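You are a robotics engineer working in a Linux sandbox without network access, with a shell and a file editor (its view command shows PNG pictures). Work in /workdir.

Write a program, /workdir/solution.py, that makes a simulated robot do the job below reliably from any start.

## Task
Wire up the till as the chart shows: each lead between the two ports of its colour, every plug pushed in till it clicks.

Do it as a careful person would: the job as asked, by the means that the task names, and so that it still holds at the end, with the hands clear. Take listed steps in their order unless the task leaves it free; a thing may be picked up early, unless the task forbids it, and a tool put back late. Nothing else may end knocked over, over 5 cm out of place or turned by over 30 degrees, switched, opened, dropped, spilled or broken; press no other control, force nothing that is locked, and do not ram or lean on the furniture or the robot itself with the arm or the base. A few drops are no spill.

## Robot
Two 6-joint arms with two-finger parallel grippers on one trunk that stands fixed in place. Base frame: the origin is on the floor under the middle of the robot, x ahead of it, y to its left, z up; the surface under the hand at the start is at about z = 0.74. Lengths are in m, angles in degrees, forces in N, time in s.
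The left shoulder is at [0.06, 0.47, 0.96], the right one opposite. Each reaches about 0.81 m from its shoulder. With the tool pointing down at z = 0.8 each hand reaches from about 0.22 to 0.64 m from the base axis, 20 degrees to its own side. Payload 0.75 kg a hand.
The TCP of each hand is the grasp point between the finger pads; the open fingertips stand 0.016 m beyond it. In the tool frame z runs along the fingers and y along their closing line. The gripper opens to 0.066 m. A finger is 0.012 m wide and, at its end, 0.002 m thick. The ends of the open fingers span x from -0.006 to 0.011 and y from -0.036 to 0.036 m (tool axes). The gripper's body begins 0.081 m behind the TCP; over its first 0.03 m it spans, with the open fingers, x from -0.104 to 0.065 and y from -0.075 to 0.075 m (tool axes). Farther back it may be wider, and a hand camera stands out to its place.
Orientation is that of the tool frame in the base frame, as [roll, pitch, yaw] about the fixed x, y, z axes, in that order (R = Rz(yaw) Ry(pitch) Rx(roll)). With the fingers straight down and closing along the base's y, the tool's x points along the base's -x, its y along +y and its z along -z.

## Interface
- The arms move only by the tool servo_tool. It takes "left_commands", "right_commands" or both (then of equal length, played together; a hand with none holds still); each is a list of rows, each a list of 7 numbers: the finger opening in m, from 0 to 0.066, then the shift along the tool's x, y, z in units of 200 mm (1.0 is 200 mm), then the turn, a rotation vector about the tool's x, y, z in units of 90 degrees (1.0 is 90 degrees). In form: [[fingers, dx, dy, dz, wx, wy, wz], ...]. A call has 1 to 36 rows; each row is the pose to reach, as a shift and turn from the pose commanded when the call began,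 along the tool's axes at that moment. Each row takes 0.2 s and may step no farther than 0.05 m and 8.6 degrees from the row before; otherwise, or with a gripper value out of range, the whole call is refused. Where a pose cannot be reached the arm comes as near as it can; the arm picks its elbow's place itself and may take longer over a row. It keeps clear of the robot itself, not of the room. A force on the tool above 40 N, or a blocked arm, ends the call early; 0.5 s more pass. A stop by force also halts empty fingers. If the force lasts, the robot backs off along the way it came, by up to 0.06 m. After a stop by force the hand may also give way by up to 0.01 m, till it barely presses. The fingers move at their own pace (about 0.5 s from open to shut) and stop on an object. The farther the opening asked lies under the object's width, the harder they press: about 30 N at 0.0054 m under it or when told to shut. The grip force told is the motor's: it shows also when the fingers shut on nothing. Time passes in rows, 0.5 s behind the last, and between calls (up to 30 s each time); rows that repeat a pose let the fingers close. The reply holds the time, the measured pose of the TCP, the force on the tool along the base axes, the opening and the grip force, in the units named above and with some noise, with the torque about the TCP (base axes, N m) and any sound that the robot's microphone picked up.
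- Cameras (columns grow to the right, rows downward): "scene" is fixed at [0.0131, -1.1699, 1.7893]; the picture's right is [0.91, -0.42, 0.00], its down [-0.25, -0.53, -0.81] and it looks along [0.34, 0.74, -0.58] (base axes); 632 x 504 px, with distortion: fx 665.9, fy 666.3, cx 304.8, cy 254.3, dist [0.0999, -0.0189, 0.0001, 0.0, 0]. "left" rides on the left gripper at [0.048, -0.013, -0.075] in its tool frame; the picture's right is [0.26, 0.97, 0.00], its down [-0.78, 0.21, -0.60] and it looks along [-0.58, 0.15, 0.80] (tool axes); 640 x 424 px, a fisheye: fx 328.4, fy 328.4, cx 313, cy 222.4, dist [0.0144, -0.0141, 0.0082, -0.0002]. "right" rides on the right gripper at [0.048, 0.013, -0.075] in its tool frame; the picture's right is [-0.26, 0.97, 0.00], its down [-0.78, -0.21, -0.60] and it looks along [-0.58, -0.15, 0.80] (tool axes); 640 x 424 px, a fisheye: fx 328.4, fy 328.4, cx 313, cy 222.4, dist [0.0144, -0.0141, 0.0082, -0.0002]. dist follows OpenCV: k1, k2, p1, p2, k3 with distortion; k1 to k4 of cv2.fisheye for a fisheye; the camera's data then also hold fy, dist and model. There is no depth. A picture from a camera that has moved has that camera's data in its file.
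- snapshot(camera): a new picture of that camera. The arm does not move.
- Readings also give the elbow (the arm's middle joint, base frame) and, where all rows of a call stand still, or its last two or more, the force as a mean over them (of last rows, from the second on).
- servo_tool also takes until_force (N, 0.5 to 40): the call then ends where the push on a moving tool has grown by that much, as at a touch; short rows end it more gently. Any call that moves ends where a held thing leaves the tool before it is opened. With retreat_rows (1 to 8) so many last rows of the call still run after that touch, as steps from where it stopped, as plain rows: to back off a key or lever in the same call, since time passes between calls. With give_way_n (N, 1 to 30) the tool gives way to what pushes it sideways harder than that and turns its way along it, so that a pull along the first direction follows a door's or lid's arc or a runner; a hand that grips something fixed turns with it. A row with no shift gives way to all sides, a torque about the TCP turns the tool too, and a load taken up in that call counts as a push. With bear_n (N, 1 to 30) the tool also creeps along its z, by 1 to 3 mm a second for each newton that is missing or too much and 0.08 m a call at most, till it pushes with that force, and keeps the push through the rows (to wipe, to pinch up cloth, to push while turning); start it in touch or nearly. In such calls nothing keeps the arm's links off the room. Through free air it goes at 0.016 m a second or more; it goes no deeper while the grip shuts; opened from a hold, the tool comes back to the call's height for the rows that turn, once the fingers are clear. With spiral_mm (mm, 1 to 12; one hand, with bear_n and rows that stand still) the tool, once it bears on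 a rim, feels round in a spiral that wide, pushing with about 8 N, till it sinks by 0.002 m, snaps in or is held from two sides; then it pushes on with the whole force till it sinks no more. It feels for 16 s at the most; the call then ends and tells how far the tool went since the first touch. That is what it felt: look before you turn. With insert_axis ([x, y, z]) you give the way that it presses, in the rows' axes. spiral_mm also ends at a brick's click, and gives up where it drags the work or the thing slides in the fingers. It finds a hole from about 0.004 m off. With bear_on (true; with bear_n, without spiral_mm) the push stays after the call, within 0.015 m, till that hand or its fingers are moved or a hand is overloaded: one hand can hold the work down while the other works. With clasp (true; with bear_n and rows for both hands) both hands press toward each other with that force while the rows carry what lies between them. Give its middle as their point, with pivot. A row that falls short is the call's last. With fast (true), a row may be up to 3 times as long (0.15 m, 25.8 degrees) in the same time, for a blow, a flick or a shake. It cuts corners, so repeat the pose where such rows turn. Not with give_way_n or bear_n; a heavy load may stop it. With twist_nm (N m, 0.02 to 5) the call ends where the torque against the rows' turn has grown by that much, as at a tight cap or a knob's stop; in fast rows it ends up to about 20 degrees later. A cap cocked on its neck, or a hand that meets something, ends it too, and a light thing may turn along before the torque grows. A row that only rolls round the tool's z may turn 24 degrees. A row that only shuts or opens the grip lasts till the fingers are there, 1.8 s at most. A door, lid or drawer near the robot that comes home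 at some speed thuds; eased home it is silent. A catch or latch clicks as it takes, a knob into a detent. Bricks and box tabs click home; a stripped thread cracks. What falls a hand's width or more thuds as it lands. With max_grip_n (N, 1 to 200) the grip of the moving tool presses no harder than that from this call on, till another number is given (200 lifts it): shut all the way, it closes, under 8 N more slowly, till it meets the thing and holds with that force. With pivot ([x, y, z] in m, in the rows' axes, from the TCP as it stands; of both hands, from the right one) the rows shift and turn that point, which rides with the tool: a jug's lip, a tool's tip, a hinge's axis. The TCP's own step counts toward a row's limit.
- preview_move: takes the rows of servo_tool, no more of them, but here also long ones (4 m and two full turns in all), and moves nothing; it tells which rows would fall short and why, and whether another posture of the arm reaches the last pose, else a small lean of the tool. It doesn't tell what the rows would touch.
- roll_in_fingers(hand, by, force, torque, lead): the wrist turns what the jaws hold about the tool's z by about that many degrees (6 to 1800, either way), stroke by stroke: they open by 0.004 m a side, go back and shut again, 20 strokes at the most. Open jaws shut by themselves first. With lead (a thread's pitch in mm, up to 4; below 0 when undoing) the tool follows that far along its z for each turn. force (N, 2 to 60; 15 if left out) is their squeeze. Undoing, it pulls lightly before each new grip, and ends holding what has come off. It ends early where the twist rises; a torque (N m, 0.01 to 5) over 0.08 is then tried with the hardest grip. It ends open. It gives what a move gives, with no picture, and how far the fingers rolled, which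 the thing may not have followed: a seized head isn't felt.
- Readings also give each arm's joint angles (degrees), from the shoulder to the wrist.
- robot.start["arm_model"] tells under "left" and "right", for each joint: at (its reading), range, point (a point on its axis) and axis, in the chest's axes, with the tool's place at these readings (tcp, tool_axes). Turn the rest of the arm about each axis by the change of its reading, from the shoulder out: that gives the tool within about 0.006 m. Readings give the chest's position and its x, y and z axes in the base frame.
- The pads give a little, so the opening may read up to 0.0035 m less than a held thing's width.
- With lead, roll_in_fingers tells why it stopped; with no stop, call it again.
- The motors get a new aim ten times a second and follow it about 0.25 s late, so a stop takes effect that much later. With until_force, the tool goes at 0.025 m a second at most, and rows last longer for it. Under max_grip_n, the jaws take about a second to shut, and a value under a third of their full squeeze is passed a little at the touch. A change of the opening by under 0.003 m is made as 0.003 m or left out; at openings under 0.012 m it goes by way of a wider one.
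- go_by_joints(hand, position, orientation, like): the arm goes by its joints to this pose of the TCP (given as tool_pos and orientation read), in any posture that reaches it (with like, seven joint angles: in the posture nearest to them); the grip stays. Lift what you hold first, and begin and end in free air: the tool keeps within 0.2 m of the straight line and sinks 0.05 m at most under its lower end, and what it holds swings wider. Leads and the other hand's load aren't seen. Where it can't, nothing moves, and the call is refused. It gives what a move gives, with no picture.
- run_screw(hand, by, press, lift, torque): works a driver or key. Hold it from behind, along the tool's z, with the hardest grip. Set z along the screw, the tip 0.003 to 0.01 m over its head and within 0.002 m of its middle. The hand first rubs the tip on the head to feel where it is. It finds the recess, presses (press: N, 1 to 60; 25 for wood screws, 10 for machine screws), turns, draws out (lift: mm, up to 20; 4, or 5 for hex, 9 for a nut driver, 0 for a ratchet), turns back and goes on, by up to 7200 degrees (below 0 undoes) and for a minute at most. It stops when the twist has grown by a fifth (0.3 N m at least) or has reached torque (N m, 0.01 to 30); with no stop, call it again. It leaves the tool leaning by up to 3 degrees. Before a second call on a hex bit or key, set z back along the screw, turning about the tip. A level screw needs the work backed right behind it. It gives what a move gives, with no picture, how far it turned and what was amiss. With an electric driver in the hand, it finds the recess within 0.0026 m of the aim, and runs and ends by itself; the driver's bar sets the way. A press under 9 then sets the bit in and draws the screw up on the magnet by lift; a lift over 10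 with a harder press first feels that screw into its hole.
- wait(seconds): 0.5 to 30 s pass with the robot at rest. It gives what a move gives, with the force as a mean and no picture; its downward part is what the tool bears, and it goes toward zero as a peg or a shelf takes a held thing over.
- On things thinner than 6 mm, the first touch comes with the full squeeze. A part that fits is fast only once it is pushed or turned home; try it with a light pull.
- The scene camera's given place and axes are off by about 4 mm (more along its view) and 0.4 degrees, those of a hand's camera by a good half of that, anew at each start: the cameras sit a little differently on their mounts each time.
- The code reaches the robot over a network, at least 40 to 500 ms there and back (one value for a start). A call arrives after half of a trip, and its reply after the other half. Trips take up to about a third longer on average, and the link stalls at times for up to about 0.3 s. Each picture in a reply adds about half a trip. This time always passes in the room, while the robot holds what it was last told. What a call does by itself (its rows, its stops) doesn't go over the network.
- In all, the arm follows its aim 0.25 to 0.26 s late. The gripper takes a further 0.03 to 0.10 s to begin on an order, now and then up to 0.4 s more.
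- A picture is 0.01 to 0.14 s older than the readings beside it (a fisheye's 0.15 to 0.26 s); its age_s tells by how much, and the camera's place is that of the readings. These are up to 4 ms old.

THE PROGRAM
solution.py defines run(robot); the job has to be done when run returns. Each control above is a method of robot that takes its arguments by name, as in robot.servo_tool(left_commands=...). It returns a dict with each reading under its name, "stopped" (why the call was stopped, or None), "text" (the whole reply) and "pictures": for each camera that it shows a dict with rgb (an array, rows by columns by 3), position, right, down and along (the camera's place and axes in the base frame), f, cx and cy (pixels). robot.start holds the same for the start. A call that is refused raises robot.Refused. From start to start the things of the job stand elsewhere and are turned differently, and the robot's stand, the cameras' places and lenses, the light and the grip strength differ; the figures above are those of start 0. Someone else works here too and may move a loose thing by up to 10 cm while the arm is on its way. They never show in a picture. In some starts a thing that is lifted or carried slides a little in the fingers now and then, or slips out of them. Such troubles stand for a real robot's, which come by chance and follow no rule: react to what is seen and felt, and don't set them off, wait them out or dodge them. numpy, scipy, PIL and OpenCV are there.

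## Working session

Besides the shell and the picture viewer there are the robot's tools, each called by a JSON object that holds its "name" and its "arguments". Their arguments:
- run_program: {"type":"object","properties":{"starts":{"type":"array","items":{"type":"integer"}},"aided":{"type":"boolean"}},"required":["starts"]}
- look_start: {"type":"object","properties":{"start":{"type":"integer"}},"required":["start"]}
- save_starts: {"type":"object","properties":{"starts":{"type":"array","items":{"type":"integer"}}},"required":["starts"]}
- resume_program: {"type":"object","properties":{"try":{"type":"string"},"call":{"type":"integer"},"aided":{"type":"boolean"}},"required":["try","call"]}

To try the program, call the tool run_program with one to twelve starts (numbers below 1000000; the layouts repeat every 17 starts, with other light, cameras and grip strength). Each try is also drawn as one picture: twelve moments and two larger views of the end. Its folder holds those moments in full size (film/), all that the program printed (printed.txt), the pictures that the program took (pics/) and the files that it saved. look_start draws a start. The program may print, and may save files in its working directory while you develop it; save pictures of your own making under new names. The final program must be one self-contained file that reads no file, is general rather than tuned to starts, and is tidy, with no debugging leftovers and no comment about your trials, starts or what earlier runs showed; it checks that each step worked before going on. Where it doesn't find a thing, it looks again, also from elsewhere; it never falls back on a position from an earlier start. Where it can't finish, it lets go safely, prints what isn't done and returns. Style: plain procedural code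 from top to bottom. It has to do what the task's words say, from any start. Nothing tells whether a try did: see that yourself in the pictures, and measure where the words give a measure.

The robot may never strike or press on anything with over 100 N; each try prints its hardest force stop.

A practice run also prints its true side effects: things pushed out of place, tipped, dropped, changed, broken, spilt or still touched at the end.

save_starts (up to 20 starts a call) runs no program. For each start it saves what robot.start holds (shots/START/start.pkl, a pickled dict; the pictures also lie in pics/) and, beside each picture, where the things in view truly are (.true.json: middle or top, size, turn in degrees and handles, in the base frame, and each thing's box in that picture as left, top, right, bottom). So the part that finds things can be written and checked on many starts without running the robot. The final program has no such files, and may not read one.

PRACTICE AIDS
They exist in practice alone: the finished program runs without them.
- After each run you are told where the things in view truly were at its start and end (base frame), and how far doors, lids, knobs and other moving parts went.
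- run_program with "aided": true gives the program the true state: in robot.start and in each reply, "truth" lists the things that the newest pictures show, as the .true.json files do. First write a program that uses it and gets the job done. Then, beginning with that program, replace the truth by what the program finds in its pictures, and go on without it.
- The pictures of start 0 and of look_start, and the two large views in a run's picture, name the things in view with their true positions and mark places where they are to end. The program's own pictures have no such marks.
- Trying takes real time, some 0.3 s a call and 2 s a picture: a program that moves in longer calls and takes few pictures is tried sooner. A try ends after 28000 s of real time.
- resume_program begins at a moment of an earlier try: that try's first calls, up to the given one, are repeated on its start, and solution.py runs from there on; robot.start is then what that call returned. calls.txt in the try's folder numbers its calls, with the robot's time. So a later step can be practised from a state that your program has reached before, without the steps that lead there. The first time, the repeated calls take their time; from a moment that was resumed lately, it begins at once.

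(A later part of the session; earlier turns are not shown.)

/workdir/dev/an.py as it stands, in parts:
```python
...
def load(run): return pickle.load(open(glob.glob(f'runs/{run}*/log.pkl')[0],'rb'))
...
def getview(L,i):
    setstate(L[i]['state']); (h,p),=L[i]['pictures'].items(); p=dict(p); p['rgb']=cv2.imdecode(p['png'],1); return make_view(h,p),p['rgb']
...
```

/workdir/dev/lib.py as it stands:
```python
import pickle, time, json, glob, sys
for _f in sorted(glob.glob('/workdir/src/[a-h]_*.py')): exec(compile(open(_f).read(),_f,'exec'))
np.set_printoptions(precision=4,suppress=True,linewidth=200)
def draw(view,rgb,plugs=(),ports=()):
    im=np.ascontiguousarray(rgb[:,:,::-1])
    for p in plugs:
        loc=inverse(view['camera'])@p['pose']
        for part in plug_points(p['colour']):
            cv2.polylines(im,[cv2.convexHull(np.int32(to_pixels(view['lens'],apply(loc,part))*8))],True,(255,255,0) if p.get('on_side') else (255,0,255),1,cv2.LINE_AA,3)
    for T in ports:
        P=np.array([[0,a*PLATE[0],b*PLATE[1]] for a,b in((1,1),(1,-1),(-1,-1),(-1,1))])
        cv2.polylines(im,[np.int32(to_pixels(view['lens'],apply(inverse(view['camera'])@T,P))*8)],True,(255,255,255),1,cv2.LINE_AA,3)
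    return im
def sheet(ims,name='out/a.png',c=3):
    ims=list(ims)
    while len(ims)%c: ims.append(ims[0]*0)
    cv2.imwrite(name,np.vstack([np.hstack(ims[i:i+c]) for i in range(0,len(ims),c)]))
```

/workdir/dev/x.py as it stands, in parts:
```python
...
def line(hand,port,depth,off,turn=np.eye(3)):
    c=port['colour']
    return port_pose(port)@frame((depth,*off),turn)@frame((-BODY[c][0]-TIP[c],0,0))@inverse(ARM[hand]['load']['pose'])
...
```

```bash
cd /workdir; cat dev/x.py dev/trace.py dev/rec.py dev/build.sh dev/full.py dev/e13.py dev/p.sh
```

```text
# ---- experiment helpers
def tr(key,near):
    T=[t for t in LOG[-1].get('truth',[]) if key in t['name']]
    if not T: return None
    t=min(T,key=lambda t:np.linalg.norm(t['centre']-near)); return t['centre'],t['yaw']+90,t['tilt'],t['foot_top_z']
def report(robot,hand,port,free,tag='',pic=True):
    ax=port_pose(port)[:3,:3]; tip=tip_in_port(hand,port); f=(free-ARM[hand]['force'])@ax
    e=Rotation.from_matrix((true_tool(hand)@ARM[hand]['load']['pose'])[:3,:3]).as_euler('xyz',degrees=True)
    s=f'[{len(LOG)-1}] {tag} tip {(tip*1000).round(1)} push {f.round(1)} ang {e.round(1)} w {ARM[hand]["width"]}'
    if pic:
        listen(robot.snapshot(camera=hand)); s+=f" | {tr(port['colour']+' plug',port_pose(port)[:3,3])} {(tr(port['device'],port_pose(port)[:3,3]) or [0,0])[:2]}"
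    print(s); return tip,f
def approach(robot,hand,port,off):
    arm=ARM[hand]; free=[arm['force']]
    while len(free)<15 and (tip:=tip_in_port(hand,port))[0]<-0.003:
        _creep(robot,hand,port,[np.clip(-0.4*tip[0],0.002,0.004),*0.6*(off-tip[1:])]); free.append(arm['force'])
    return np.median(free[-4:],axis=0)
def push_to(robot,hand,port,free,off,depth,most,gain=0.5,n=30,pic=True):
    HEARD.clear()
    for k in range(n):
        tip,f=report(robot,hand,port,free,'push',pic and tip_in_port(hand,port)[0]>0)
        if tip[0]>depth or f[0]>most or any('snap' in s for s in HEARD): break
        if f[0]>2 or tip[0]>0.001: _creep(robot,hand,port,[0.0012,0,0],f*[0,-gain,-gain])
        else: _creep(robot,hand,port,[0.0012,*0.4*(off-tip[1:])])
    return any('snap' in s for s in HEARD)
def tip_local(hand):
    l=ARM[hand]['load']; return apply(l['pose'],np.array([BODY[l['colour']][0]+TIP[l['colour']],0,0]))
def approach2(robot,hand,port,off,turn=np.eye(3)):
    arm=ARM[hand]; free=[]; leads=[]
    while len(free)<15 and (tip:=tip_in_port(hand,port))[0]<-0.003:
        want=line(hand,port,tip[0]+np.clip(-0.4*tip[0],0.002,0.004),tip[1:]+0.6*(off-tip[1:]),turn)
        step=readings_for(hand,want)-arm['joints']; back=step*arm['way']<0
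        step[1:3]*=~back[1:3]
        if back[0] and abs(step[0])>0.05*RAD:
            arm['way'][0]*=-1; step[0]+=0.6*arm['way'][0]*(LAG[1,0]-LAG[0,0])
        step_aim(robot,hand,step); free.append(arm['force']); leads.append(joints_for(hand,arm['aim'])-arm['joints'])
    print('leads',(np.array(leads)/RAD).round(2))
    return np.median(free[-4:],axis=0),np.median(leads[-4:],axis=0)
def line(hand,port,depth,off,turn=np.eye(3)):
    c=port['colour']
    return port_pose(port)@frame((depth,*off),turn)@frame((-BODY[c][0]-TIP[c],0,0))@inverse(ARM[hand]['load']['pose'])
def press2(robot,hand,port,free,lead,off,turn=np.eye(3),most=24,n=30,step=0.0012,pic=True,upto=0.02):
    arm=ARM[hand]; ax=port_pose(port)[:3,:3]; HEARD.clear()
    for k in range(n):
        J=jacobian(hand,tip_local(hand)); F=np.linalg.solve(J[:,:3].T,(STIFFNESS*(joints_for(hand,arm['aim'])-arm['joints']-lead))[:3])@ax
        tip,f=report(robot,hand,port,free,f'F {F.round(1)}',pic and tip_in_port(hand,port)[0]>0.002 and k%2==0)
        if F[0]>most or tip[0]>upto or any('snap' in s for s in HEARD): break
        aim=readings_for(hand,line(hand,port,tip[0]+step,off,turn))+lead+max(F[0],0)*ax[:,0]@J/STIFFNESS
        send(robot,hand,[pose_for(hand,aim)]*3)
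    return any('snap' in s for s in HEARD)
def touch(robot,hand,port,off):
    arm=ARM[hand]; ax=port_pose(port)[:3,:3]
    free=approach(robot,hand,port,off)
    for k in range(12):
        tip,f=report(robot,hand,port,free,'touch',False)
        if f[0]>1.2 or tip[0]>0.002: break
        _creep(robot,hand,port,[0.0009,*0.4*(off-tip[1:])])
    return free
def wiggle_rows(hand,port,aim,amp,kind):
    P=true_tool(hand)@ARM[hand]['load']['pose']@frame((BODY[port['colour']][0]+0.004,0,0)); T=true_tool(hand); q=ARM[hand]['joints']
    out=[]
    for w in kind:
        out.append(aim+readings_for(hand,P@twist_frame(np.r_[0,0,0,np.array(w)*amp*RAD])@inverse(P)@T)-q)
    return out
def press3(robot,hand,port,free,dF=1.5,most=24,n=30,pic=True,upto=0.02,follow=1.0,amp=0,kind=(),F=1.5):
    arm=ARM[hand]; ax=port_pose(port)[:3,:3]; HEARD.clear(); last=tip_in_port(hand,port)
    for k in range(n):
        tip,f=report(robot,hand,port,free,f'F {F:.1f} dq {((joints_for(hand,arm["aim"])-arm["joints"])/RAD).round(2)}',pic and k%2==1)
        if F>most or tip[0]>upto or any('snap' in s for s in HEARD): break
        moved=max(tip[0]-last[0],0); last=np.maximum(tip,last)
        d=dF if moved<0.0005 else 0.0
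        step=readings_for(hand,shifted(true_tool(hand),ax[:,0]*moved*follow))-arm['joints']+d*ax[:,0]@jacobian(hand,tip_local(hand))/STIFFNESS; F+=d
        aim=joints_for(hand,arm['aim'])+step
        send(robot,hand,[pose_for(hand,q) for q in wiggle_rows(hand,port,aim,amp,kind)]+[pose_for(hand,aim)]*3)
    return any('snap' in s for s in HEARD)
def truth_pitch(robot,hand,port):
    v=look(robot,hand); check_load(v); l=ARM[hand]['load']; Q=true_tool(hand)@l['pose']
    t=tr(port['colour']+' plug',Q[:3,3]); e=Rotation.from_matrix(Q[:3,:3]).as_euler('xyz',degrees=True)
    print('  est',pp(Q),'truth',t); d=(90-t[2]-0.0-e[1])*RAD
    l['pose']=l['pose']@frame((0.004,0,0),rot_y(d))@frame((-0.004,0,0))
def rel(port):
    p=tr(port['colour']+' plug',port_pose(port)[:3,3]); d=tr(port['device'],port_pose(port)[:3,3]); u=rot_z(d[1]*RAD)[:,0]
    half={'printer':0.09,'scale':0.1,'till':0.1,'cash drawer':0.142}[port['device']]
    return f"depth {1000*((np.array(p[0])-d[0])@u+half+0.015+0.005+TIP[port['colour']]/2):.1f} plug yaw {p[1]} tilt {p[2]} dev {d[0][:2]} {d[1]}"
def pulse(robot,hand,port,free,shape,rest=0.0,ahead=0.0):
    arm=ARM[hand]; ax=port_pose(port)[:3,:3]; HEARD.clear()
    aim=joints_for(hand,arm['aim']); g=ax[:,0]@jacobian(hand,tip_local(hand))/STIFFNESS
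    s=readings_for(hand,shifted(true_tool(hand),ax[:,0]*0.001))-arm['joints']
    aims=[pose_for(hand,aim+F*g+s*ahead) for F in list(shape)+[rest]*2]
    ways=[frame_twist(inverse(arm['aim'])@a) for a in aims]
    print('   pulse rows',[(round(np.linalg.norm(w[:3])*1000),round(np.linalg.norm(w[3:])/RAD,1)) for w in ways])
    rows=[[float(v) for v in (arm['opening'],*w[:3]/0.2,*w[3:]/(np.pi/2))] for w in ways]
    t0=now(); r=listen(robot.servo_tool(**{hand+'_commands':rows},fast=True))
    arm['joints'],arm['width']=joints_for(hand,read_pose(r,hand)),r[hand+'_gripper_width']; arm['force']=np.array(r.get(hand+'_mean force',r[hand+'_ft_force'])); arm['aim']=aims[-1]
    report(robot,hand,port,free,f'PULSE {shape} dt {now()-t0:.1f} {r["stopped"]}',False); snap=any('snap' in s for s in HEARD)
    listen(robot.snapshot(camera=hand)); print('      ',rel(port))
    return snap
def rock(robot,hand,port,free,axis,amp,n=2,tag=''):
    arm=ARM[hand]; aim=joints_for(hand,arm['aim']); before=tip_in_port(hand,port); HEARD.clear()
    rows=wiggle_rows(hand,port,aim,amp,[np.array(axis)*s for s in [1,1,-1,-1]*n])
    send(robot,hand,[pose_for(hand,q) for q in rows]+[pose_for(hand,aim)]*3)
    tip,f=report(robot,hand,port,free,f'ROCK {axis} {amp}',False); snap=any('snap' in s for s in HEARD)
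    listen(robot.snapshot(camera=hand)); print('      ',rel(port))
    moved=max(tip[0]-before[0],0)
    step_aim(robot,hand,readings_for(hand,shifted(true_tool(hand),port_pose(port)[:3,0]*moved))-arm['joints'])
    return snap
# ---- development only: tracing
def state(): return copy.deepcopy(dict(ARM=ARM,FACES=FACES,PORTS=PORTS,LOOSE=LOOSE,MISSES=MISSES))
_keep=Rec.keep
def _keep2(s,name,kw,r):
    d=_keep(s,name,kw,r); d.pop('arm'); d['state']=state()
    for p in d['pictures'].values():
        if 'rgb' in p: p['png']=cv2.imencode('.png',np.ascontiguousarray(p.pop('rgb')))[1]
    if name=='snapshot': d['cords']=np.uint8(CORDS)
    if r.get('stopped') or 'reach' in r.get('text','') or r.get('heard'): print(f'   [{len(LOG)}] !! stopped={r.get("stopped")} heard={r.get("heard")}',[l for l in r['text'].split('\n') if 'reach' in l or 'measured one' in l][:2])
    return d
Rec.keep=_keep2
def gs(g): return None if g is None else f"{g['hand']} t{g['tilt']} l{g['lean']} {'REV ' if g['reverse'] else ''}a{g['along']*1000:.0f} s{g['spare']*1000:.0f} -> {g['port'] and g['port']['device']} {g['cost']:.1f}"
def ps(p): return f"{p['colour']}{' SIDE' if p['on_side'] else ''} {pp(p['pose'])}"
def hs(hand):
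    l=ARM[hand]['load']
    return None if not l else f"{(l['pose'][:3,3]*1000).round(1)} tilt {np.degrees(np.arctan2(l['pose'][2,0],-l['pose'][0,0])):.1f} side {l['on_side']} firm {l['firm']} w {ARM[hand]['width']}"
def now(): return [d['time_s'] for d in LOG if 'time_s' in d][-1]
def truth(key):
    for d in LOG[::-1]:
        if d['pictures']: return [(t['centre'],t.get('yaw'),t.get('tilt')) for t in d.get('truth',[]) if key in t['name']]
def trace(name,before=None,after=None):
    f=globals()[name]
    def g(*a,**k):
        if before: print(f'[{len(LOG)-1}] t={now()} {name}',before(*a,**k))
        r=f(*a,**k)
        if after: print(f'[{len(LOG)-1}]    {name} ->',after(r,*a,**k))
        return r
    globals()[name]=g
def errs(): return ' | '.join(f"{h} {(e[:6]/RAD).round(1)} {(e[6:9]*1000).round(1)} {(e[9:12]/RAD).round(2)} {(e[12:15]*1000).round(1)} {(e[15:]/RAD).round(2)}" for h in HANDS for e in [ARM[h]['errors']])
trace('survey',None,lambda r,*a: errs()+'\n'+'\n'.join(f'      {n} {pp(f)}' for n,f in FACES.items())+'\n'+'\n'.join('      '+ps(p) for v in LOOSE.values() for p in v))
trace('search',lambda r,c:c)
trace('pick',lambda r,p,g:ps(p)+' '+gs(g),lambda x,r,p,g:hs(g['hand']))
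trace('sight',None,lambda x,r,h,p:f"{ps(x)} rim {x['rim']:.3f} {truth(p['colour']+' plug') or ''}")
trace('grasp_pose') if 0 else None
trace('check_load',None,lambda x,v:f"{x} {hs(v['hand'])}")
trace('check_port',None,lambda x,v,p:f"{x} {pp(port_pose(p))} tip {(tip_in_port(v['hand'],p)*1000).round(1) if ARM[v['hand']]['load'] else ''}")
trace('lay_down',lambda r,h:hs(h),lambda x,r,h:[ps(p) for v in LOOSE.values() for p in v])
trace('plug_in',lambda r,h,p:f"{h} {p['device']} {p['colour']} room {port_room(h,p,ARM[h]['load']['pose']):.0f}",lambda x,r,h,p:p['wired'])
_push=push_home; _creep=creep
def push_home(robot,hand,port,*a):
    global creep
    rec=[]; ax=port_pose(port)[:3,:3]; F0=[ARM[hand]['force']]; near=[False]
    def n(*a,**k):
        _creep(*a,**k); t=tip_in_port(hand,port)
        if not near[0]: F0.append(ARM[hand]['force'])
        f=(np.median(F0[-4:],axis=0)-ARM[hand]['force'])@ax
        rec.append('%.1f,%.1f,%.1f'%tuple(t*1000)+('(%.0f,%.0f,%.0f)'%tuple(f+0.001) if near[0] else ''))
        near[0]|=t[0]>=-0.0025
    creep=n
    try: r=_push(robot,hand,port,*a)
    finally: creep=_creep; print(f'[{len(LOG)-1}]    PUSH',port['device'],port['colour'],hand,a[0]*1000,' '.join(rec).replace('-0,','0,').replace('-0)','0)'))
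    return r
def restore(path,call):
    L=pickle.load(open(path+'/log.pkl','rb')); S=L[call+1]['state']
    ARM.update(S['ARM']); FACES.update(S['FACES']); LOOSE.update(S['LOOSE']); MISSES[:]=S['MISSES']; PORTS[:]=S['PORTS']
    CORDS[:]=[d['cords'] for d in L[:call+2] if 'cords' in d][-1]
# ---- development only
import pickle, time, copy, traceback
np.set_printoptions(precision=4,suppress=True,linewidth=200)
LOG=[]
class Rec:
    def __init__(s,robot):
        s.r=robot; s.start=robot.start; s.Refused=robot.Refused; s.n=0
        LOG.append(s.keep('start',{},robot.start))
    def keep(s,name,kw,r):
        d=dict(r); d['pictures']={c:dict(p) for c,p in r.get('pictures',{}).items()}; d['call']=name; d['kw']=kw; d['arm']=copy.deepcopy(ARM); return d
    def __getattr__(s,name):
        def f(**kw):
            r=getattr(s.r,name)(**kw); s.n+=1; LOG.append(s.keep(name,kw,r)); return r
        return f
def dump(): pickle.dump(LOG,open('log.pkl','wb'))
def extra(r): return [l for l in r['text'].split('\n') if l.split(':')[0] not in r or 'reach' in l or 'heard' in l or 'went' in l or 'stopped' in l]
def show(tag,r,h,ref=None):
    T=true_tool(h); a=ARM[h]
    e='' if ref is None else (frame_twist(inverse(ref)@T)*[1e3,1e3,1e3,1/RAD,1/RAD,1/RAD]).round(1)
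    print(f'[{len(LOG)-1}]',tag,h,'t',r['time_s'],(T[:3,3]*1000).round(1),e,'dq',((a['joints']-joints_for(h,a['aim']))/RAD).round(2),'F',r.get(h+'_mean force',r[h+'_ft_force']),'w',r[h+'_gripper_width'],r[h+'_gripper_force'],r['stopped'],extra(r))
def pp(T): return f"{(T[:3,3]*1000).round(1)} {Rotation.from_matrix(T[:3,:3]).as_euler('xyz',degrees=True).round(1)}"
def run(robot):
    try: main(Rec(robot))
    except Exception: traceback.print_exc(file=__import__('sys').stdout)
    dump()
#!/bin/bash
# dev/build.sh experiment
cd /workdir; cat src/[a-h]_*.py dev/rec.py dev/trace.py dev/x.py dev/$1.py > solution.py; python -m py_compile solution.py && wc -l solution.py
def main(robot): job(robot)
def main(robot):
    restore('/workdir/runs/013_start0',41); hand='right'; arm=ARM[hand]
    port=[p for p in PORTS if p['colour']=='green' and p['device']=='till'][0]
    note_port(port,frame((0.52205,-0.1570,0.7858),rot_z(0.0*RAD))); off=np.zeros(2)
    go_straight(robot,hand,line(hand,port,-0.014,off),step=0.004)
    free=touch(robot,hand,port,off)
    press3(robot,hand,port,free,most=8,n=30,pic=False); listen(robot.snapshot(camera=hand)); print('      ',rel(port))
    for axis,amp in [((0,0,1),1.5)]*2+[((0,0,1),3)]*3+[((1,0,0),3)]*2+[((0,1,0),4)]*2:
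        if rock(robot,hand,port,free,axis,amp): break
    ease_off(robot,hand); report(robot,hand,port,free,'eased')
    set_fingers(robot,hand,0.026); report(robot,hand,port,free,'opened'); print(rel(port))
#!/bin/bash
# print the newest (or given) run's output
cd /workdir; d=$(ls -d runs/${1}* | tail -1); echo $d; sed -E 's/ \(\[0.619, -0.083.*//' $d/printed.txt | cut -c1-${2:-230}
```

View /workdir/start0/pics/000_scene.png

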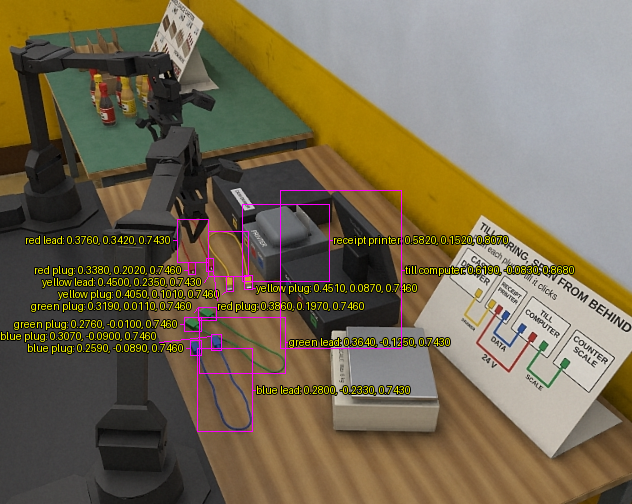

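```bash
cd /workdir; ls runs; ls runs/013_start0 | head; ls runs/013_start0/film; cat dev/an.py; cat dev/t31.py dev/t32.py dev/t33.py; python - <<'E'
import json
d=json.load(open('/workdir/shots/0/pics/000_scene.true.json')) if __import__('os').path.exists('/workdir/shots/0/pics/000_scene.true.json') else None
print(d)
E
ls shots | head -30
```

```text
002_start0
003_start0
004_start0
004_start7
005_start0
006_start0
007_start0
008_start0
009_start0
010_start0
011_start0
012_start0
013_start0
014_start0
015_start0
016_start0
017_start0
018_start0
019_start0
020_start0
021_start0
calls.txt
film
film.png
log.pkl
pics
printed.txt
solution.py
00_0s.png
01_29s.png
02_51s.png
03_102s.png
04_130s.png
05_164s.png
06_193s.png
07_241s.png
08_302s.png
09_376s.png
10_441s.png
11_540s.png
exec(open('dev/lib.py').read())
def jac(hand,q):
    T=pose_for(hand,q); J=np.zeros((6,6))
    for j in range(6):
        U=pose_for(hand,q+np.eye(6)[j]*1e-5)
        J[:3,j]=(U[:3,3]-T[:3,3])/1e-5; J[3:,j]=Rotation.from_matrix(U[:3,:3]@T[:3,:3].T).as_rotvec()/1e-5
    return J
def table(L):
    ARM.update(L[1]['state']['ARM']); R=[]
    cmd={h:read_pose(L[0],h) for h in HANDS}; last={h:joints_for(h,cmd[h]) for h in HANDS}
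    for i,d in enumerate(L):
        if d['call']!='servo_tool': continue
        for h in HANDS:
            if h+'_commands' not in d['kw']: continue
            row=np.array(d['kw'][h+'_commands'][-1]); T=read_pose(d,h); q=joints_for(h,T)
            mine=d['state']['ARM'][h]['aim']@twist_frame(np.r_[row[1:4]*0.2,row[4:]*np.pi/2])
            cmd[h]=T if 'measured one' in d['text'] else cmd[h]@twist_frame(np.r_[row[1:4]*0.2,row[4:]*np.pi/2])
            W=np.r_[d.get(h+'_mean force',d[h+'_ft_force']),d[h+'_ft_torque']]
            R.append(dict(i=i,h=h,q=q,mv=q-last[h],dq=joints_for(h,mine)-q,dq2=joints_for(h,cmd[h])-q,tau=-jac(h,q).T@W,W=W,n=len(d['kw'][h+'_commands']),T=T)); last[h]=q
    return R
def jw(hand,q):
    f=lambda q: backed(pose_for(hand,q),ARM[hand]['tool'])[:3,3]
    return np.array([(f(q+np.eye(6)[j]*1e-5)-f(q))/1e-5 for j in range(3)]).T
def load(run): return pickle.load(open(glob.glob(f'runs/{run}*/log.pkl')[0],'rb'))
def setstate(S):
    ARM.update(S['ARM']); FACES.clear(); FACES.update(S['FACES']); LOOSE.update(S['LOOSE']); MISSES[:]=S['MISSES']; PORTS[:]=S['PORTS']
def getview(L,i):
    setstate(L[i]['state']); (h,p),=L[i]['pictures'].items(); p=dict(p); p['rgb']=cv2.imdecode(p['png'],1); return make_view(h,p),p['rgb']
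def overlay(v,rgb,c,plugs=(),ports=(),box=(60,300,150,470),k=2,edges=True):
    im=cv2.resize(np.ascontiguousarray(np.uint8(np.clip(255*(rgb[box[0]:box[1],box[2]:box[3],::-1]/255.)**0.7,0,255))),None,fx=k,fy=k,interpolation=cv2.INTER_CUBIC)
    def px(P): return np.int32(((to_pixels(v['lens'],P)-[box[2],box[0]]+0.5)*k-0.5)*8)
    C=inverse(v['camera'])
    if edges:
        for p in px(v['edges'][c][0]): cv2.circle(im,tuple(int(x) for x in p),4,(255,255,255),-1,cv2.LINE_AA,3)
    for T in plugs:
        for part in plug_points(c): cv2.polylines(im,[cv2.convexHull(px(apply(C@T,part)))],True,(255,0,255),1,cv2.LINE_AA,3)
    for T in ports:
        for a,b in (PLATE[:2],HOLE[c][:2]):
            cv2.polylines(im,[px(apply(C@T,np.array([[0,a*s,b*t] for s,t in((1,1),(1,-1),(-1,-1),(-1,1))])))],True,(0,255,255),1,cv2.LINE_AA,3)
    return im
def pp(T): return f"{(T[:3,3]*1000).round(1)} {Rotation.from_matrix(T[:3,:3]).as_euler('xyz',degrees=True).round(1)}"
exec(open('dev/an.py').read())
ims=[]
for a in sys.argv[1:]:
    run,i=a.split(':'); L=load(run); i=int(i)
    v,rgb=getview(L,i)
    b=(70,290,200,430)
    ims.append(cv2.resize(np.ascontiguousarray(np.uint8(np.clip(255*(rgb[b[0]:b[1],b[2]:b[3],::-1]/255.)**0.7,0,255))),None,fx=3,fy=3,interpolation=cv2.INTER_CUBIC))
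sheet(ims,c=2)
exec(open('dev/an.py').read())
ims=[]; C={}
for a in sys.argv[1:]:
    run,i=a.split(':'); L=C.get(run) or C.setdefault(run,load(run)); i=int(i)
    v,rgb=getview(L,i); setstate(L[i+1]['state']); h=v['hand']; ld=ARM[h]['load']; c=ld['colour']; Q=true_tool(h,v['joints'])@ld['pose']
    ims.append(overlay(v,rgb,c,[Q],[],box=(85,255,245,385),k=3,edges=True))
sheet(ims,c=3)
exec(open('dev/an.py').read())
ims=[]; C={}
for a in sys.argv[1:]:
    run,i=a.split(':'); L=C.get(run) or C.setdefault(run,load(run)); i=int(i)
    v,rgb=getview(L,i); setstate(L[i+1]['state']); h=v['hand']; ld=ARM[h]['load']; c=ld['colour']; T=true_tool(h,v['joints'])
    box=(85,315,235,395); k=3
    im=overlay(v,rgb,c,[],[],box=box,k=k,edges=True)
    P=hand_points(2*BODY[c][1])[:56]+[0,ld['pose'][1,3],0]
    for s in (0,1):
        px=to_pixels(v['lens'],apply(inverse(v['camera'])@T,P[s::2]))
        cv2.polylines(im,[cv2.convexHull(np.int32(((px-[box[2],box[0]]+0.5)*k-0.5)*8))],True,(0,255,255),1,cv2.LINE_AA,3)
    ims.append(im)
sheet(ims,c=3)
{'time_s': 0.0, 'things': [{'name': 'yellow lead', 'centre': [0.45, 0.235, 0.743], 'corners': [[0.412, 0.124, 0.746], [0.458, 0.111, 0.746], [0.481, 0.324, 0.742], [0.43, 0.33, 0.742]], 'top_z': 0.747, 'box': [208, 231, 248, 276]}, {'name': 'yellow plug', 'centre': [0.405, 0.101, 0.746], 'size': [0.017, 0.013, 0.053], 'yaw': 164.0, 'tilt': 90, 'foot_top_z': [0.74, 0.753], 'box': [226, 276, 233, 291]}, {'name': 'yellow plug', 'centre': [0.451, 0.087, 0.746], 'size': [0.017, 0.013, 0.053], 'yaw': 164.0, 'tilt': 90, 'foot_top_z': [0.74, 0.753], 'box': [244, 275, 252, 289]}, {'name': 'red lead', 'centre': [0.376, 0.342, 0.743], 'corners': [[0.341, 0.224, 0.746], [0.388, 0.22, 0.746], [0.401, 0.441, 0.742], [0.369, 0.446, 0.742]], 'top_z': 0.747, 'box':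 [177, 219, 208, 262]}, {'name': 'red plug', 'centre': [0.338, 0.202, 0.746], 'size': [0.013, 0.013, 0.05], 'yaw': 174.0, 'tilt': 90, 'foot_top_z': [0.74, 0.753], 'box': [188, 262, 195, 274]}, {'name': 'red plug', 'centre': [0.386, 0.197, 0.746], 'size': [0.013, 0.013, 0.05], 'yaw': 175.0, 'tilt': 90, 'foot_top_z': [0.74, 0.753], 'box': [206, 258, 213, 271]}, {'name': 'blue lead', 'centre': [0.28, -0.233, 0.743], 'corners': [[0.258, -0.331, 0.742], [0.294, -0.335, 0.742], [0.306, -0.113, 0.746], [0.258, -0.112, 0.746]], 'top_z': 0.747, 'box': [197, 348, 252, 431]}, {'name': 'blue plug', 'centre': [0.259, -0.089, 0.746], 'size': [0.017, 0.013, 0.049], 'yaw': -1.0, 'tilt': 90, 'foot_top_z': [0.74, 0.753], 'box': [190, 340, 201, 355]}, {'name': 'blue plug', 'centre': [0.307, -0.09, 0.746], 'size': [0.017, 0.013, 0.049], 'yaw': -1.0, 'tilt': 90, 'foot_top_z': [0.74, 0.753], 'box': [211, 334, 221, 350]}, {'name': 'green lead', 'centre': [0.364, -0.125, 0.743], 'corners': [[0.286, -0.03, 0.746], [0.396, -0.227, 0.742], [0.424, -0.207, 0.742], [0.329, -0.009, 0.746]], 'top_z': 0.747, 'box': [199, 317, 285, 373]}, {'name': 'green plug', 'centre': [0.276, -0.01, 0.746], 'size': [0.021, 0.013, 0.049], 'yaw': 26.0, 'tilt': 90, 'foot_top_z': [0.74, 0.753], 'box': [184, 317, 201, 331]}, {'name': 'green plug', 'centre': [0.319, 0.011, 0.746], 'size': [0.021, 0.013, 0.049], 'yaw': 26.0, 'tilt': 90, 'foot_top_z': [0.74, 0.753], 'box': [198, 307, 216, 320]}, {'name': 'receipt printer', 'centre': [0.582, 0.152, 0.807], 'size': [0.16, 0.18, 0.135], 'yaw': -90.0, 'tilt': 0, 'foot_top_z': [0.74, 0.875], 'box': [242, 204, 329, 281]}, {'name': 'till computer', 'centre': [0.619, -0.083, 0.868], 'size': [0.24, 0.2, 0.256], 'yaw': -90.0, 'tilt': 0, 'foot_top_z': [0.74, 0.996], 'box': [280, 190, 401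, 348]}]}
0
1
10
11
12
13
14
15
16
2
3
4
5
6
7
8
9
```

```bash
cd /workdir; cat dev/lib.py | head -40; ls runs/013_start0/pics | head -80; head -60 runs/013_start0/calls.txt
```

```text
import pickle, time, json, glob, sys
for _f in sorted(glob.glob('/workdir/src/[a-h]_*.py')): exec(compile(open(_f).read(),_f,'exec'))
np.set_printoptions(precision=4,suppress=True,linewidth=200)
def draw(view,rgb,plugs=(),ports=()):
    im=np.ascontiguousarray(rgb[:,:,::-1])
    for p in plugs:
        loc=inverse(view['camera'])@p['pose']
        for part in plug_points(p['colour']):
            cv2.polylines(im,[cv2.convexHull(np.int32(to_pixels(view['lens'],apply(loc,part))*8))],True,(255,255,0) if p.get('on_side') else (255,0,255),1,cv2.LINE_AA,3)
    for T in ports:
        P=np.array([[0,a*PLATE[0],b*PLATE[1]] for a,b in((1,1),(1,-1),(-1,-1),(-1,1))])
        cv2.polylines(im,[np.int32(to_pixels(view['lens'],apply(inverse(view['camera'])@T,P))*8)],True,(255,255,255),1,cv2.LINE_AA,3)
    return im
def sheet(ims,name='out/a.png',c=3):
    ims=list(ims)
    while len(ims)%c: ims.append(ims[0]*0)
    cv2.imwrite(name,np.vstack([np.hstack(ims[i:i+c]) for i in range(0,len(ims),c)]))
000_left.json
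000_left.png
000_right.json
000_right.png
000_scene.json
000_scene.png
004_right.json
004_right.png
006_right.json
006_right.png
009_right.json
009_right.png
012_right.json
012_right.png
015_right.json
015_right.png
017_right.json
017_right.png
022_left.json
022_left.png
024_left.json
024_left.png
027_left.json
027_left.png
030_left.json
030_left.png
033_left.json
033_left.png
035_left.json
035_left.png
040_right.json
040_right.png
042_right.json
042_right.png
049_right.json
049_right.png
053_right.json
053_right.png
055_right.json
055_right.png
079_right.json
079_right.png
082_right.json
082_right.png
105_right.json
105_right.png
107_right.json
107_right.png
130_right.json
130_right.png
132_right.json
132_right.png
160_right.json
160_right.png
162_right.json
162_right.png
165_right.json
165_right.png
171_right.json
171_right.png
175_right.json
175_right.png
177_right.json
177_right.png
200_right.json
200_right.png
202_right.json
202_right.png
220_right.json
220_right.png
223_right.json
223_right.png
242_right.json
242_right.png
244_right.json
244_right.png
270_right.json
270_right.png
273_left.json
273_left.png
1 4.7 s servo_tool
2 6.7 s servo_tool
3 7.2 s snapshot
4 10.4 s servo_tool
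5 10.9 s snapshot
6 15.0 s servo_tool
7 15.5 s snapshot
8 22.5 s servo_tool
9 23.1 s snapshot
10 28.6 s servo_tool
11 29.1 s snapshot
12 32.5 s servo_tool
13 33.0 s snapshot
14 37.5 s servo_tool
15 42.8 s servo_tool
16 43.3 s snapshot
17 46.5 s servo_tool
18 47.1 s snapshot
19 51.1 s servo_tool
20 51.7 s snapshot
21 58.7 s servo_tool
22 59.4 s snapshot
23 64.9 s servo_tool
24 65.3 s snapshot
25 68.8 s servo_tool
26 69.3 s snapshot
27 96.3 s servo_tool
28 102.1 s servo_tool
29 102.6 s snapshot
30 105.4 s servo_tool
31 105.9 s snapshot
32 108.6 s servo_tool
33 110.2 s servo_tool
34 112.4 s servo_tool
35 114.5 s servo_tool
36 114.9 s snapshot
37 122.8 s servo_tool
38 124.9 s servo_tool
39 125.4 s snapshot
40 127.5 s servo_tool
41 128.0 s snapshot
42 129.8 s servo_tool
43 131.4 s servo_tool
44 133.0 s servo_tool
45 134.6 s servo_tool
46 136.3 s servo_tool
47 137.9 s servo_tool
48 139.5 s servo_tool
49 141.1 s servo_tool
50 142.8 s servo_tool
51 144.4 s servo_tool
52 146.2 s servo_tool
53 147.7 s servo_tool
54 149.3 s servo_tool
55 150.9 s servo_tool
56 152.6 s servo_tool
57 154.0 s servo_tool
58 156.9 s servo_tool
59 158.9 s servo_tool
60 161.0 s servo_tool
```

View /workdir/runs/013_start0/film.png

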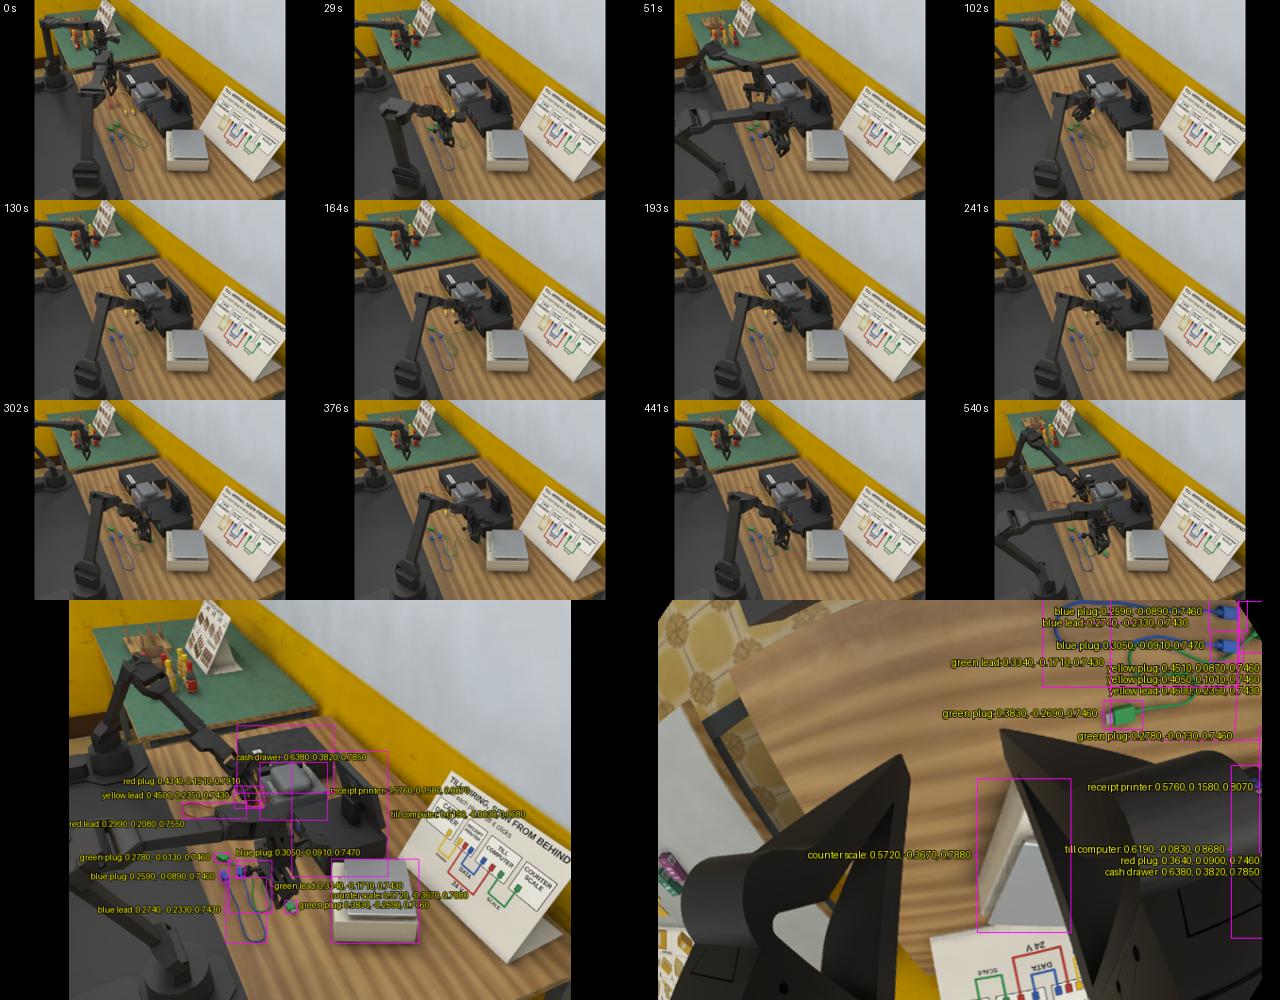

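```bash
cd /workdir; python - <<'E'
exec(open('dev/lib.py').read())
ims=[cv2.imread(f'runs/013_start0/pics/{n}.png') for n in ('000_left','000_right','022_left','024_left','004_right','033_left')]
ims=[np.uint8(255*(i[::-1,::-1]/255.)**0.6) for i in ims]
sheet(ims,c=2)
E
```

```text
(no output)
```

View /workdir/out/a.png

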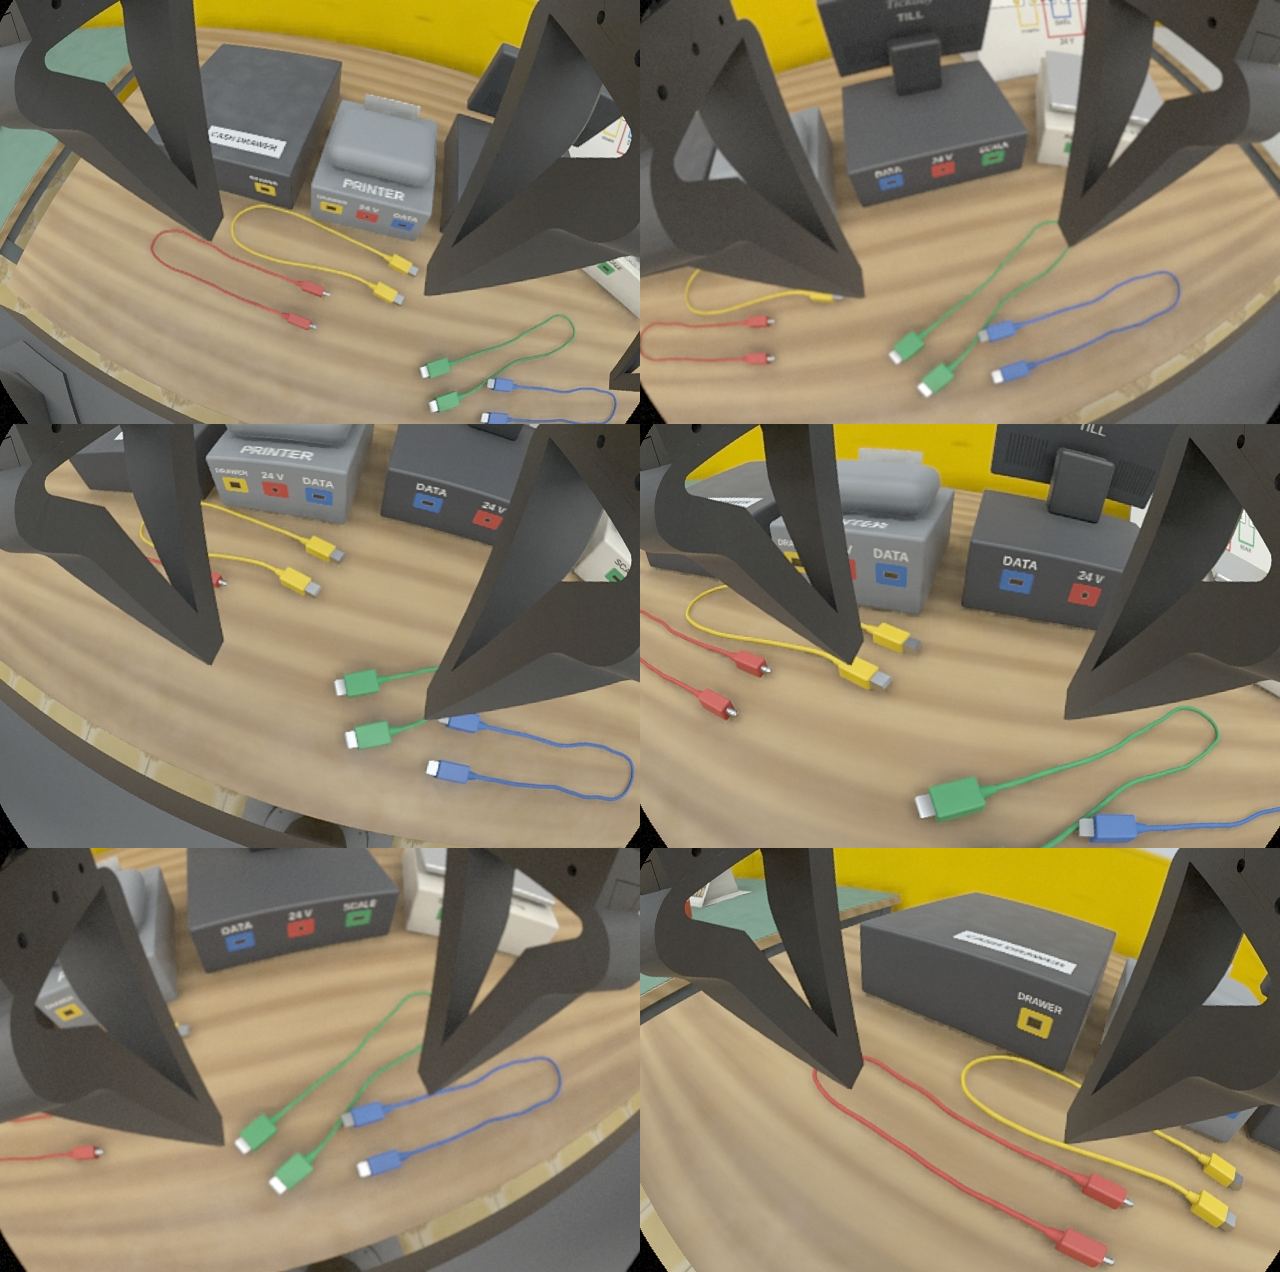

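```bash
cd /workdir; python - <<'E'
exec(open('dev/an.py').read())
for run in ('012','013','019','020'):
    L=load(run)
    for i,d in enumerate(L):
        if d['call']=='snapshot' and 'state' in d:
            h=list(d['pictures'])[0]; ld=d['state']['ARM'][h]['load']
            if ld: print(run,i,h,ld['colour'],d['state']['ARM'][h]['width'],end=' | ')
    print()
E
```

```text
012 35 left yellow 0.016 | 012 38 left yellow 0.016 | 012 40 left yellow 0.016 | 012 73 left yellow 0.016 | 012 76 left yellow 0.016 | 012 78 left yellow 0.016 | 012 179 right green 0.0198 | 012 183 right green 0.0198 | 012 185 right green 0.0198 | 012 202 right green 0.0198 | 012 204 right green 0.0198 | 012 219 right green 0.0198 | 012 221 right green 0.0198 | 012 234 right green 0.0198 | 012 236 right green 0.0198 | 012 286 right green 0.0198 | 012 289 right green 0.0198 | 012 291 right green 0.0198 | 012 306 right green 0.0198 | 012 308 right green 0.0198 | 012 325 right green 0.0198 | 012 327 right green 0.0198 | 012 343 right green 0.0198 | 012 345 right green 0.0198 | 012 377 right green 0.0198 | 012 380 right green 0.0198 | 012 382 right green 0.0198 | 012 426 right green 0.0198 | 012 428 right green 0.0198 | 012 446 right green 0.0198 | 012 448 right green 0.0198 | 012 488 right green 0.0198 | 012 491 right green 0.0198 | 012 493 right green 0.0198 | 012 510 right green 0.0198 | 012 512 right green 0.0198 | 012 552 left red 0.0118 | 012 556 left red 0.0118 | 012 558 left red 0.0118 | 012 589 left red 0.0118 | 012 591 left red 0.0118 | 012 624 left red 0.0118 | 012 626 left red 0.0118 | 012 639 left red 0.0118 | 012 641 left red 0.0118 | 012 780 left red 0.0118 | 012 783 left red 0.0118 | 012 801 left red 0.0118 | 012 804 left red 0.0118 | 012 820 left red 0.0118 | 012 823 left red 0.0118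 | 012 839 left red 0.0118 | 012 842 left red 0.0118 | 012 901 right blue 0.016 | 012 904 right blue 0.016 | 012 906 right blue 0.016 | 012 916 right blue 0.016 | 012 918 right blue 0.016 | 012 953 right blue 0.016 | 012 956 right blue 0.016 | 012 958 right blue 0.016 | 012 992 right blue 0.016 | 012 995 right blue 0.016 | 012 997 right blue 0.016 | 012 1033 right blue 0.016 | 012 1036 right blue 0.016 | 012 1038 right blue 0.016 | 012 1051 right blue 0.016 | 012 1053 right blue 0.016 | 012 1110 left red 0.0118 | 012 1113 left red 0.0118 | 012 1131 left red 0.0118 | 012 1134 left red 0.0118 | 012 1151 right blue 0.016 | 012 1215 left blue 0.016 | 012 1218 left blue 0.016 | 012 1278 left red 0.0118 | 012 1281 left red 0.0118 | 012 1299 left blue 0.016 | 012 1302 left blue 0.016 | 012 1366 left red 0.0118 | 012 1369 left red 0.0118 | 012 1387 left blue 0.016 | 012 1390 left blue 0.016 | 012 1452 left blue 0.016 | 012 1455 left blue 0.016 | 012 1473 left blue 0.016 | 012 1476 left blue 0.016 | 012 1492 left blue 0.016 | 012 1495 left blue 0.016 | 012 1511 left blue 0.016 | 012 1514 left blue 0.016 | 
013 36 right green 0.0198 | 013 39 right green 0.0198 | 013 41 right green 0.0198 | 013 61 right green 0.0198 | 013 63 right green 0.0198 | 013 83 right green 0.0198 | 013 85 right green 0.0198 | 013 105 right green 0.0198 | 013 107 right green 0.0198 | 013 142 right green 0.0198 | 013 145 right green 0.0198 | 013 147 right green 0.0198 | 013 168 right green 0.0198 | 013 170 right green 0.0198 | 013 187 right green 0.0198 | 013 189 right green 0.0198 | 013 207 right green 0.0198 | 013 209 right green 0.0198 | 013 243 left red 0.0118 | 013 247 left red 0.0118 | 013 249 left red 0.0118 | 013 279 left red 0.0118 | 
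019 1 left red 0.0118 | 019 3 left red 0.0118 | 
020 1 left red 0.0118 | 020 3 left red 0.0118 | 020 11 left red 0.0118 | 020 13 left red 0.0118 | 020 15 left red 0.0118 | 020 17 left red 0.0118 | 020 19 left red 0.0118 | 020 21 left red 0.0118 | 020 23 left red 0.0118 | 020 25 left red 0.0118 | 020 27 left red 0.0118 | 020 29 left red 0.022 | 
```

```bash
cd /workdir; cat > dev/t34.py <<'E'
exec(open('dev/an.py').read())
L=load('012')
ims=[]
for i in (35,552,1215,179,901,558):
    v,rgb=getview(L,i)
    b=(60,424,200,440)
    im=cv2.resize(np.ascontiguousarray(np.uint8(np.clip(255*(rgb[b[0]:b[1],b[2]:b[3],::-1]/255.)**0.5,0,255))),None,fx=2,fy=2,interpolation=cv2.INTER_CUBIC)
    for x in range(200,440,40): cv2.putText(im,str(x),((x-200)*2,12),0,0.4,(255,255,255)); cv2.line(im,((x-200)*2,0),((x-200)*2,5),(255,255,255))
    for y in range(80,424,40): cv2.putText(im,str(y),(8,(y-60)*2+4),0,0.4,(255,255,255)); cv2.line(im,(0,(y-60)*2),(5,(y-60)*2),(255,255,255))
    ims.append(im)
sheet(ims,c=3)
E
python dev/t34.py
```

```text
(no output)
```

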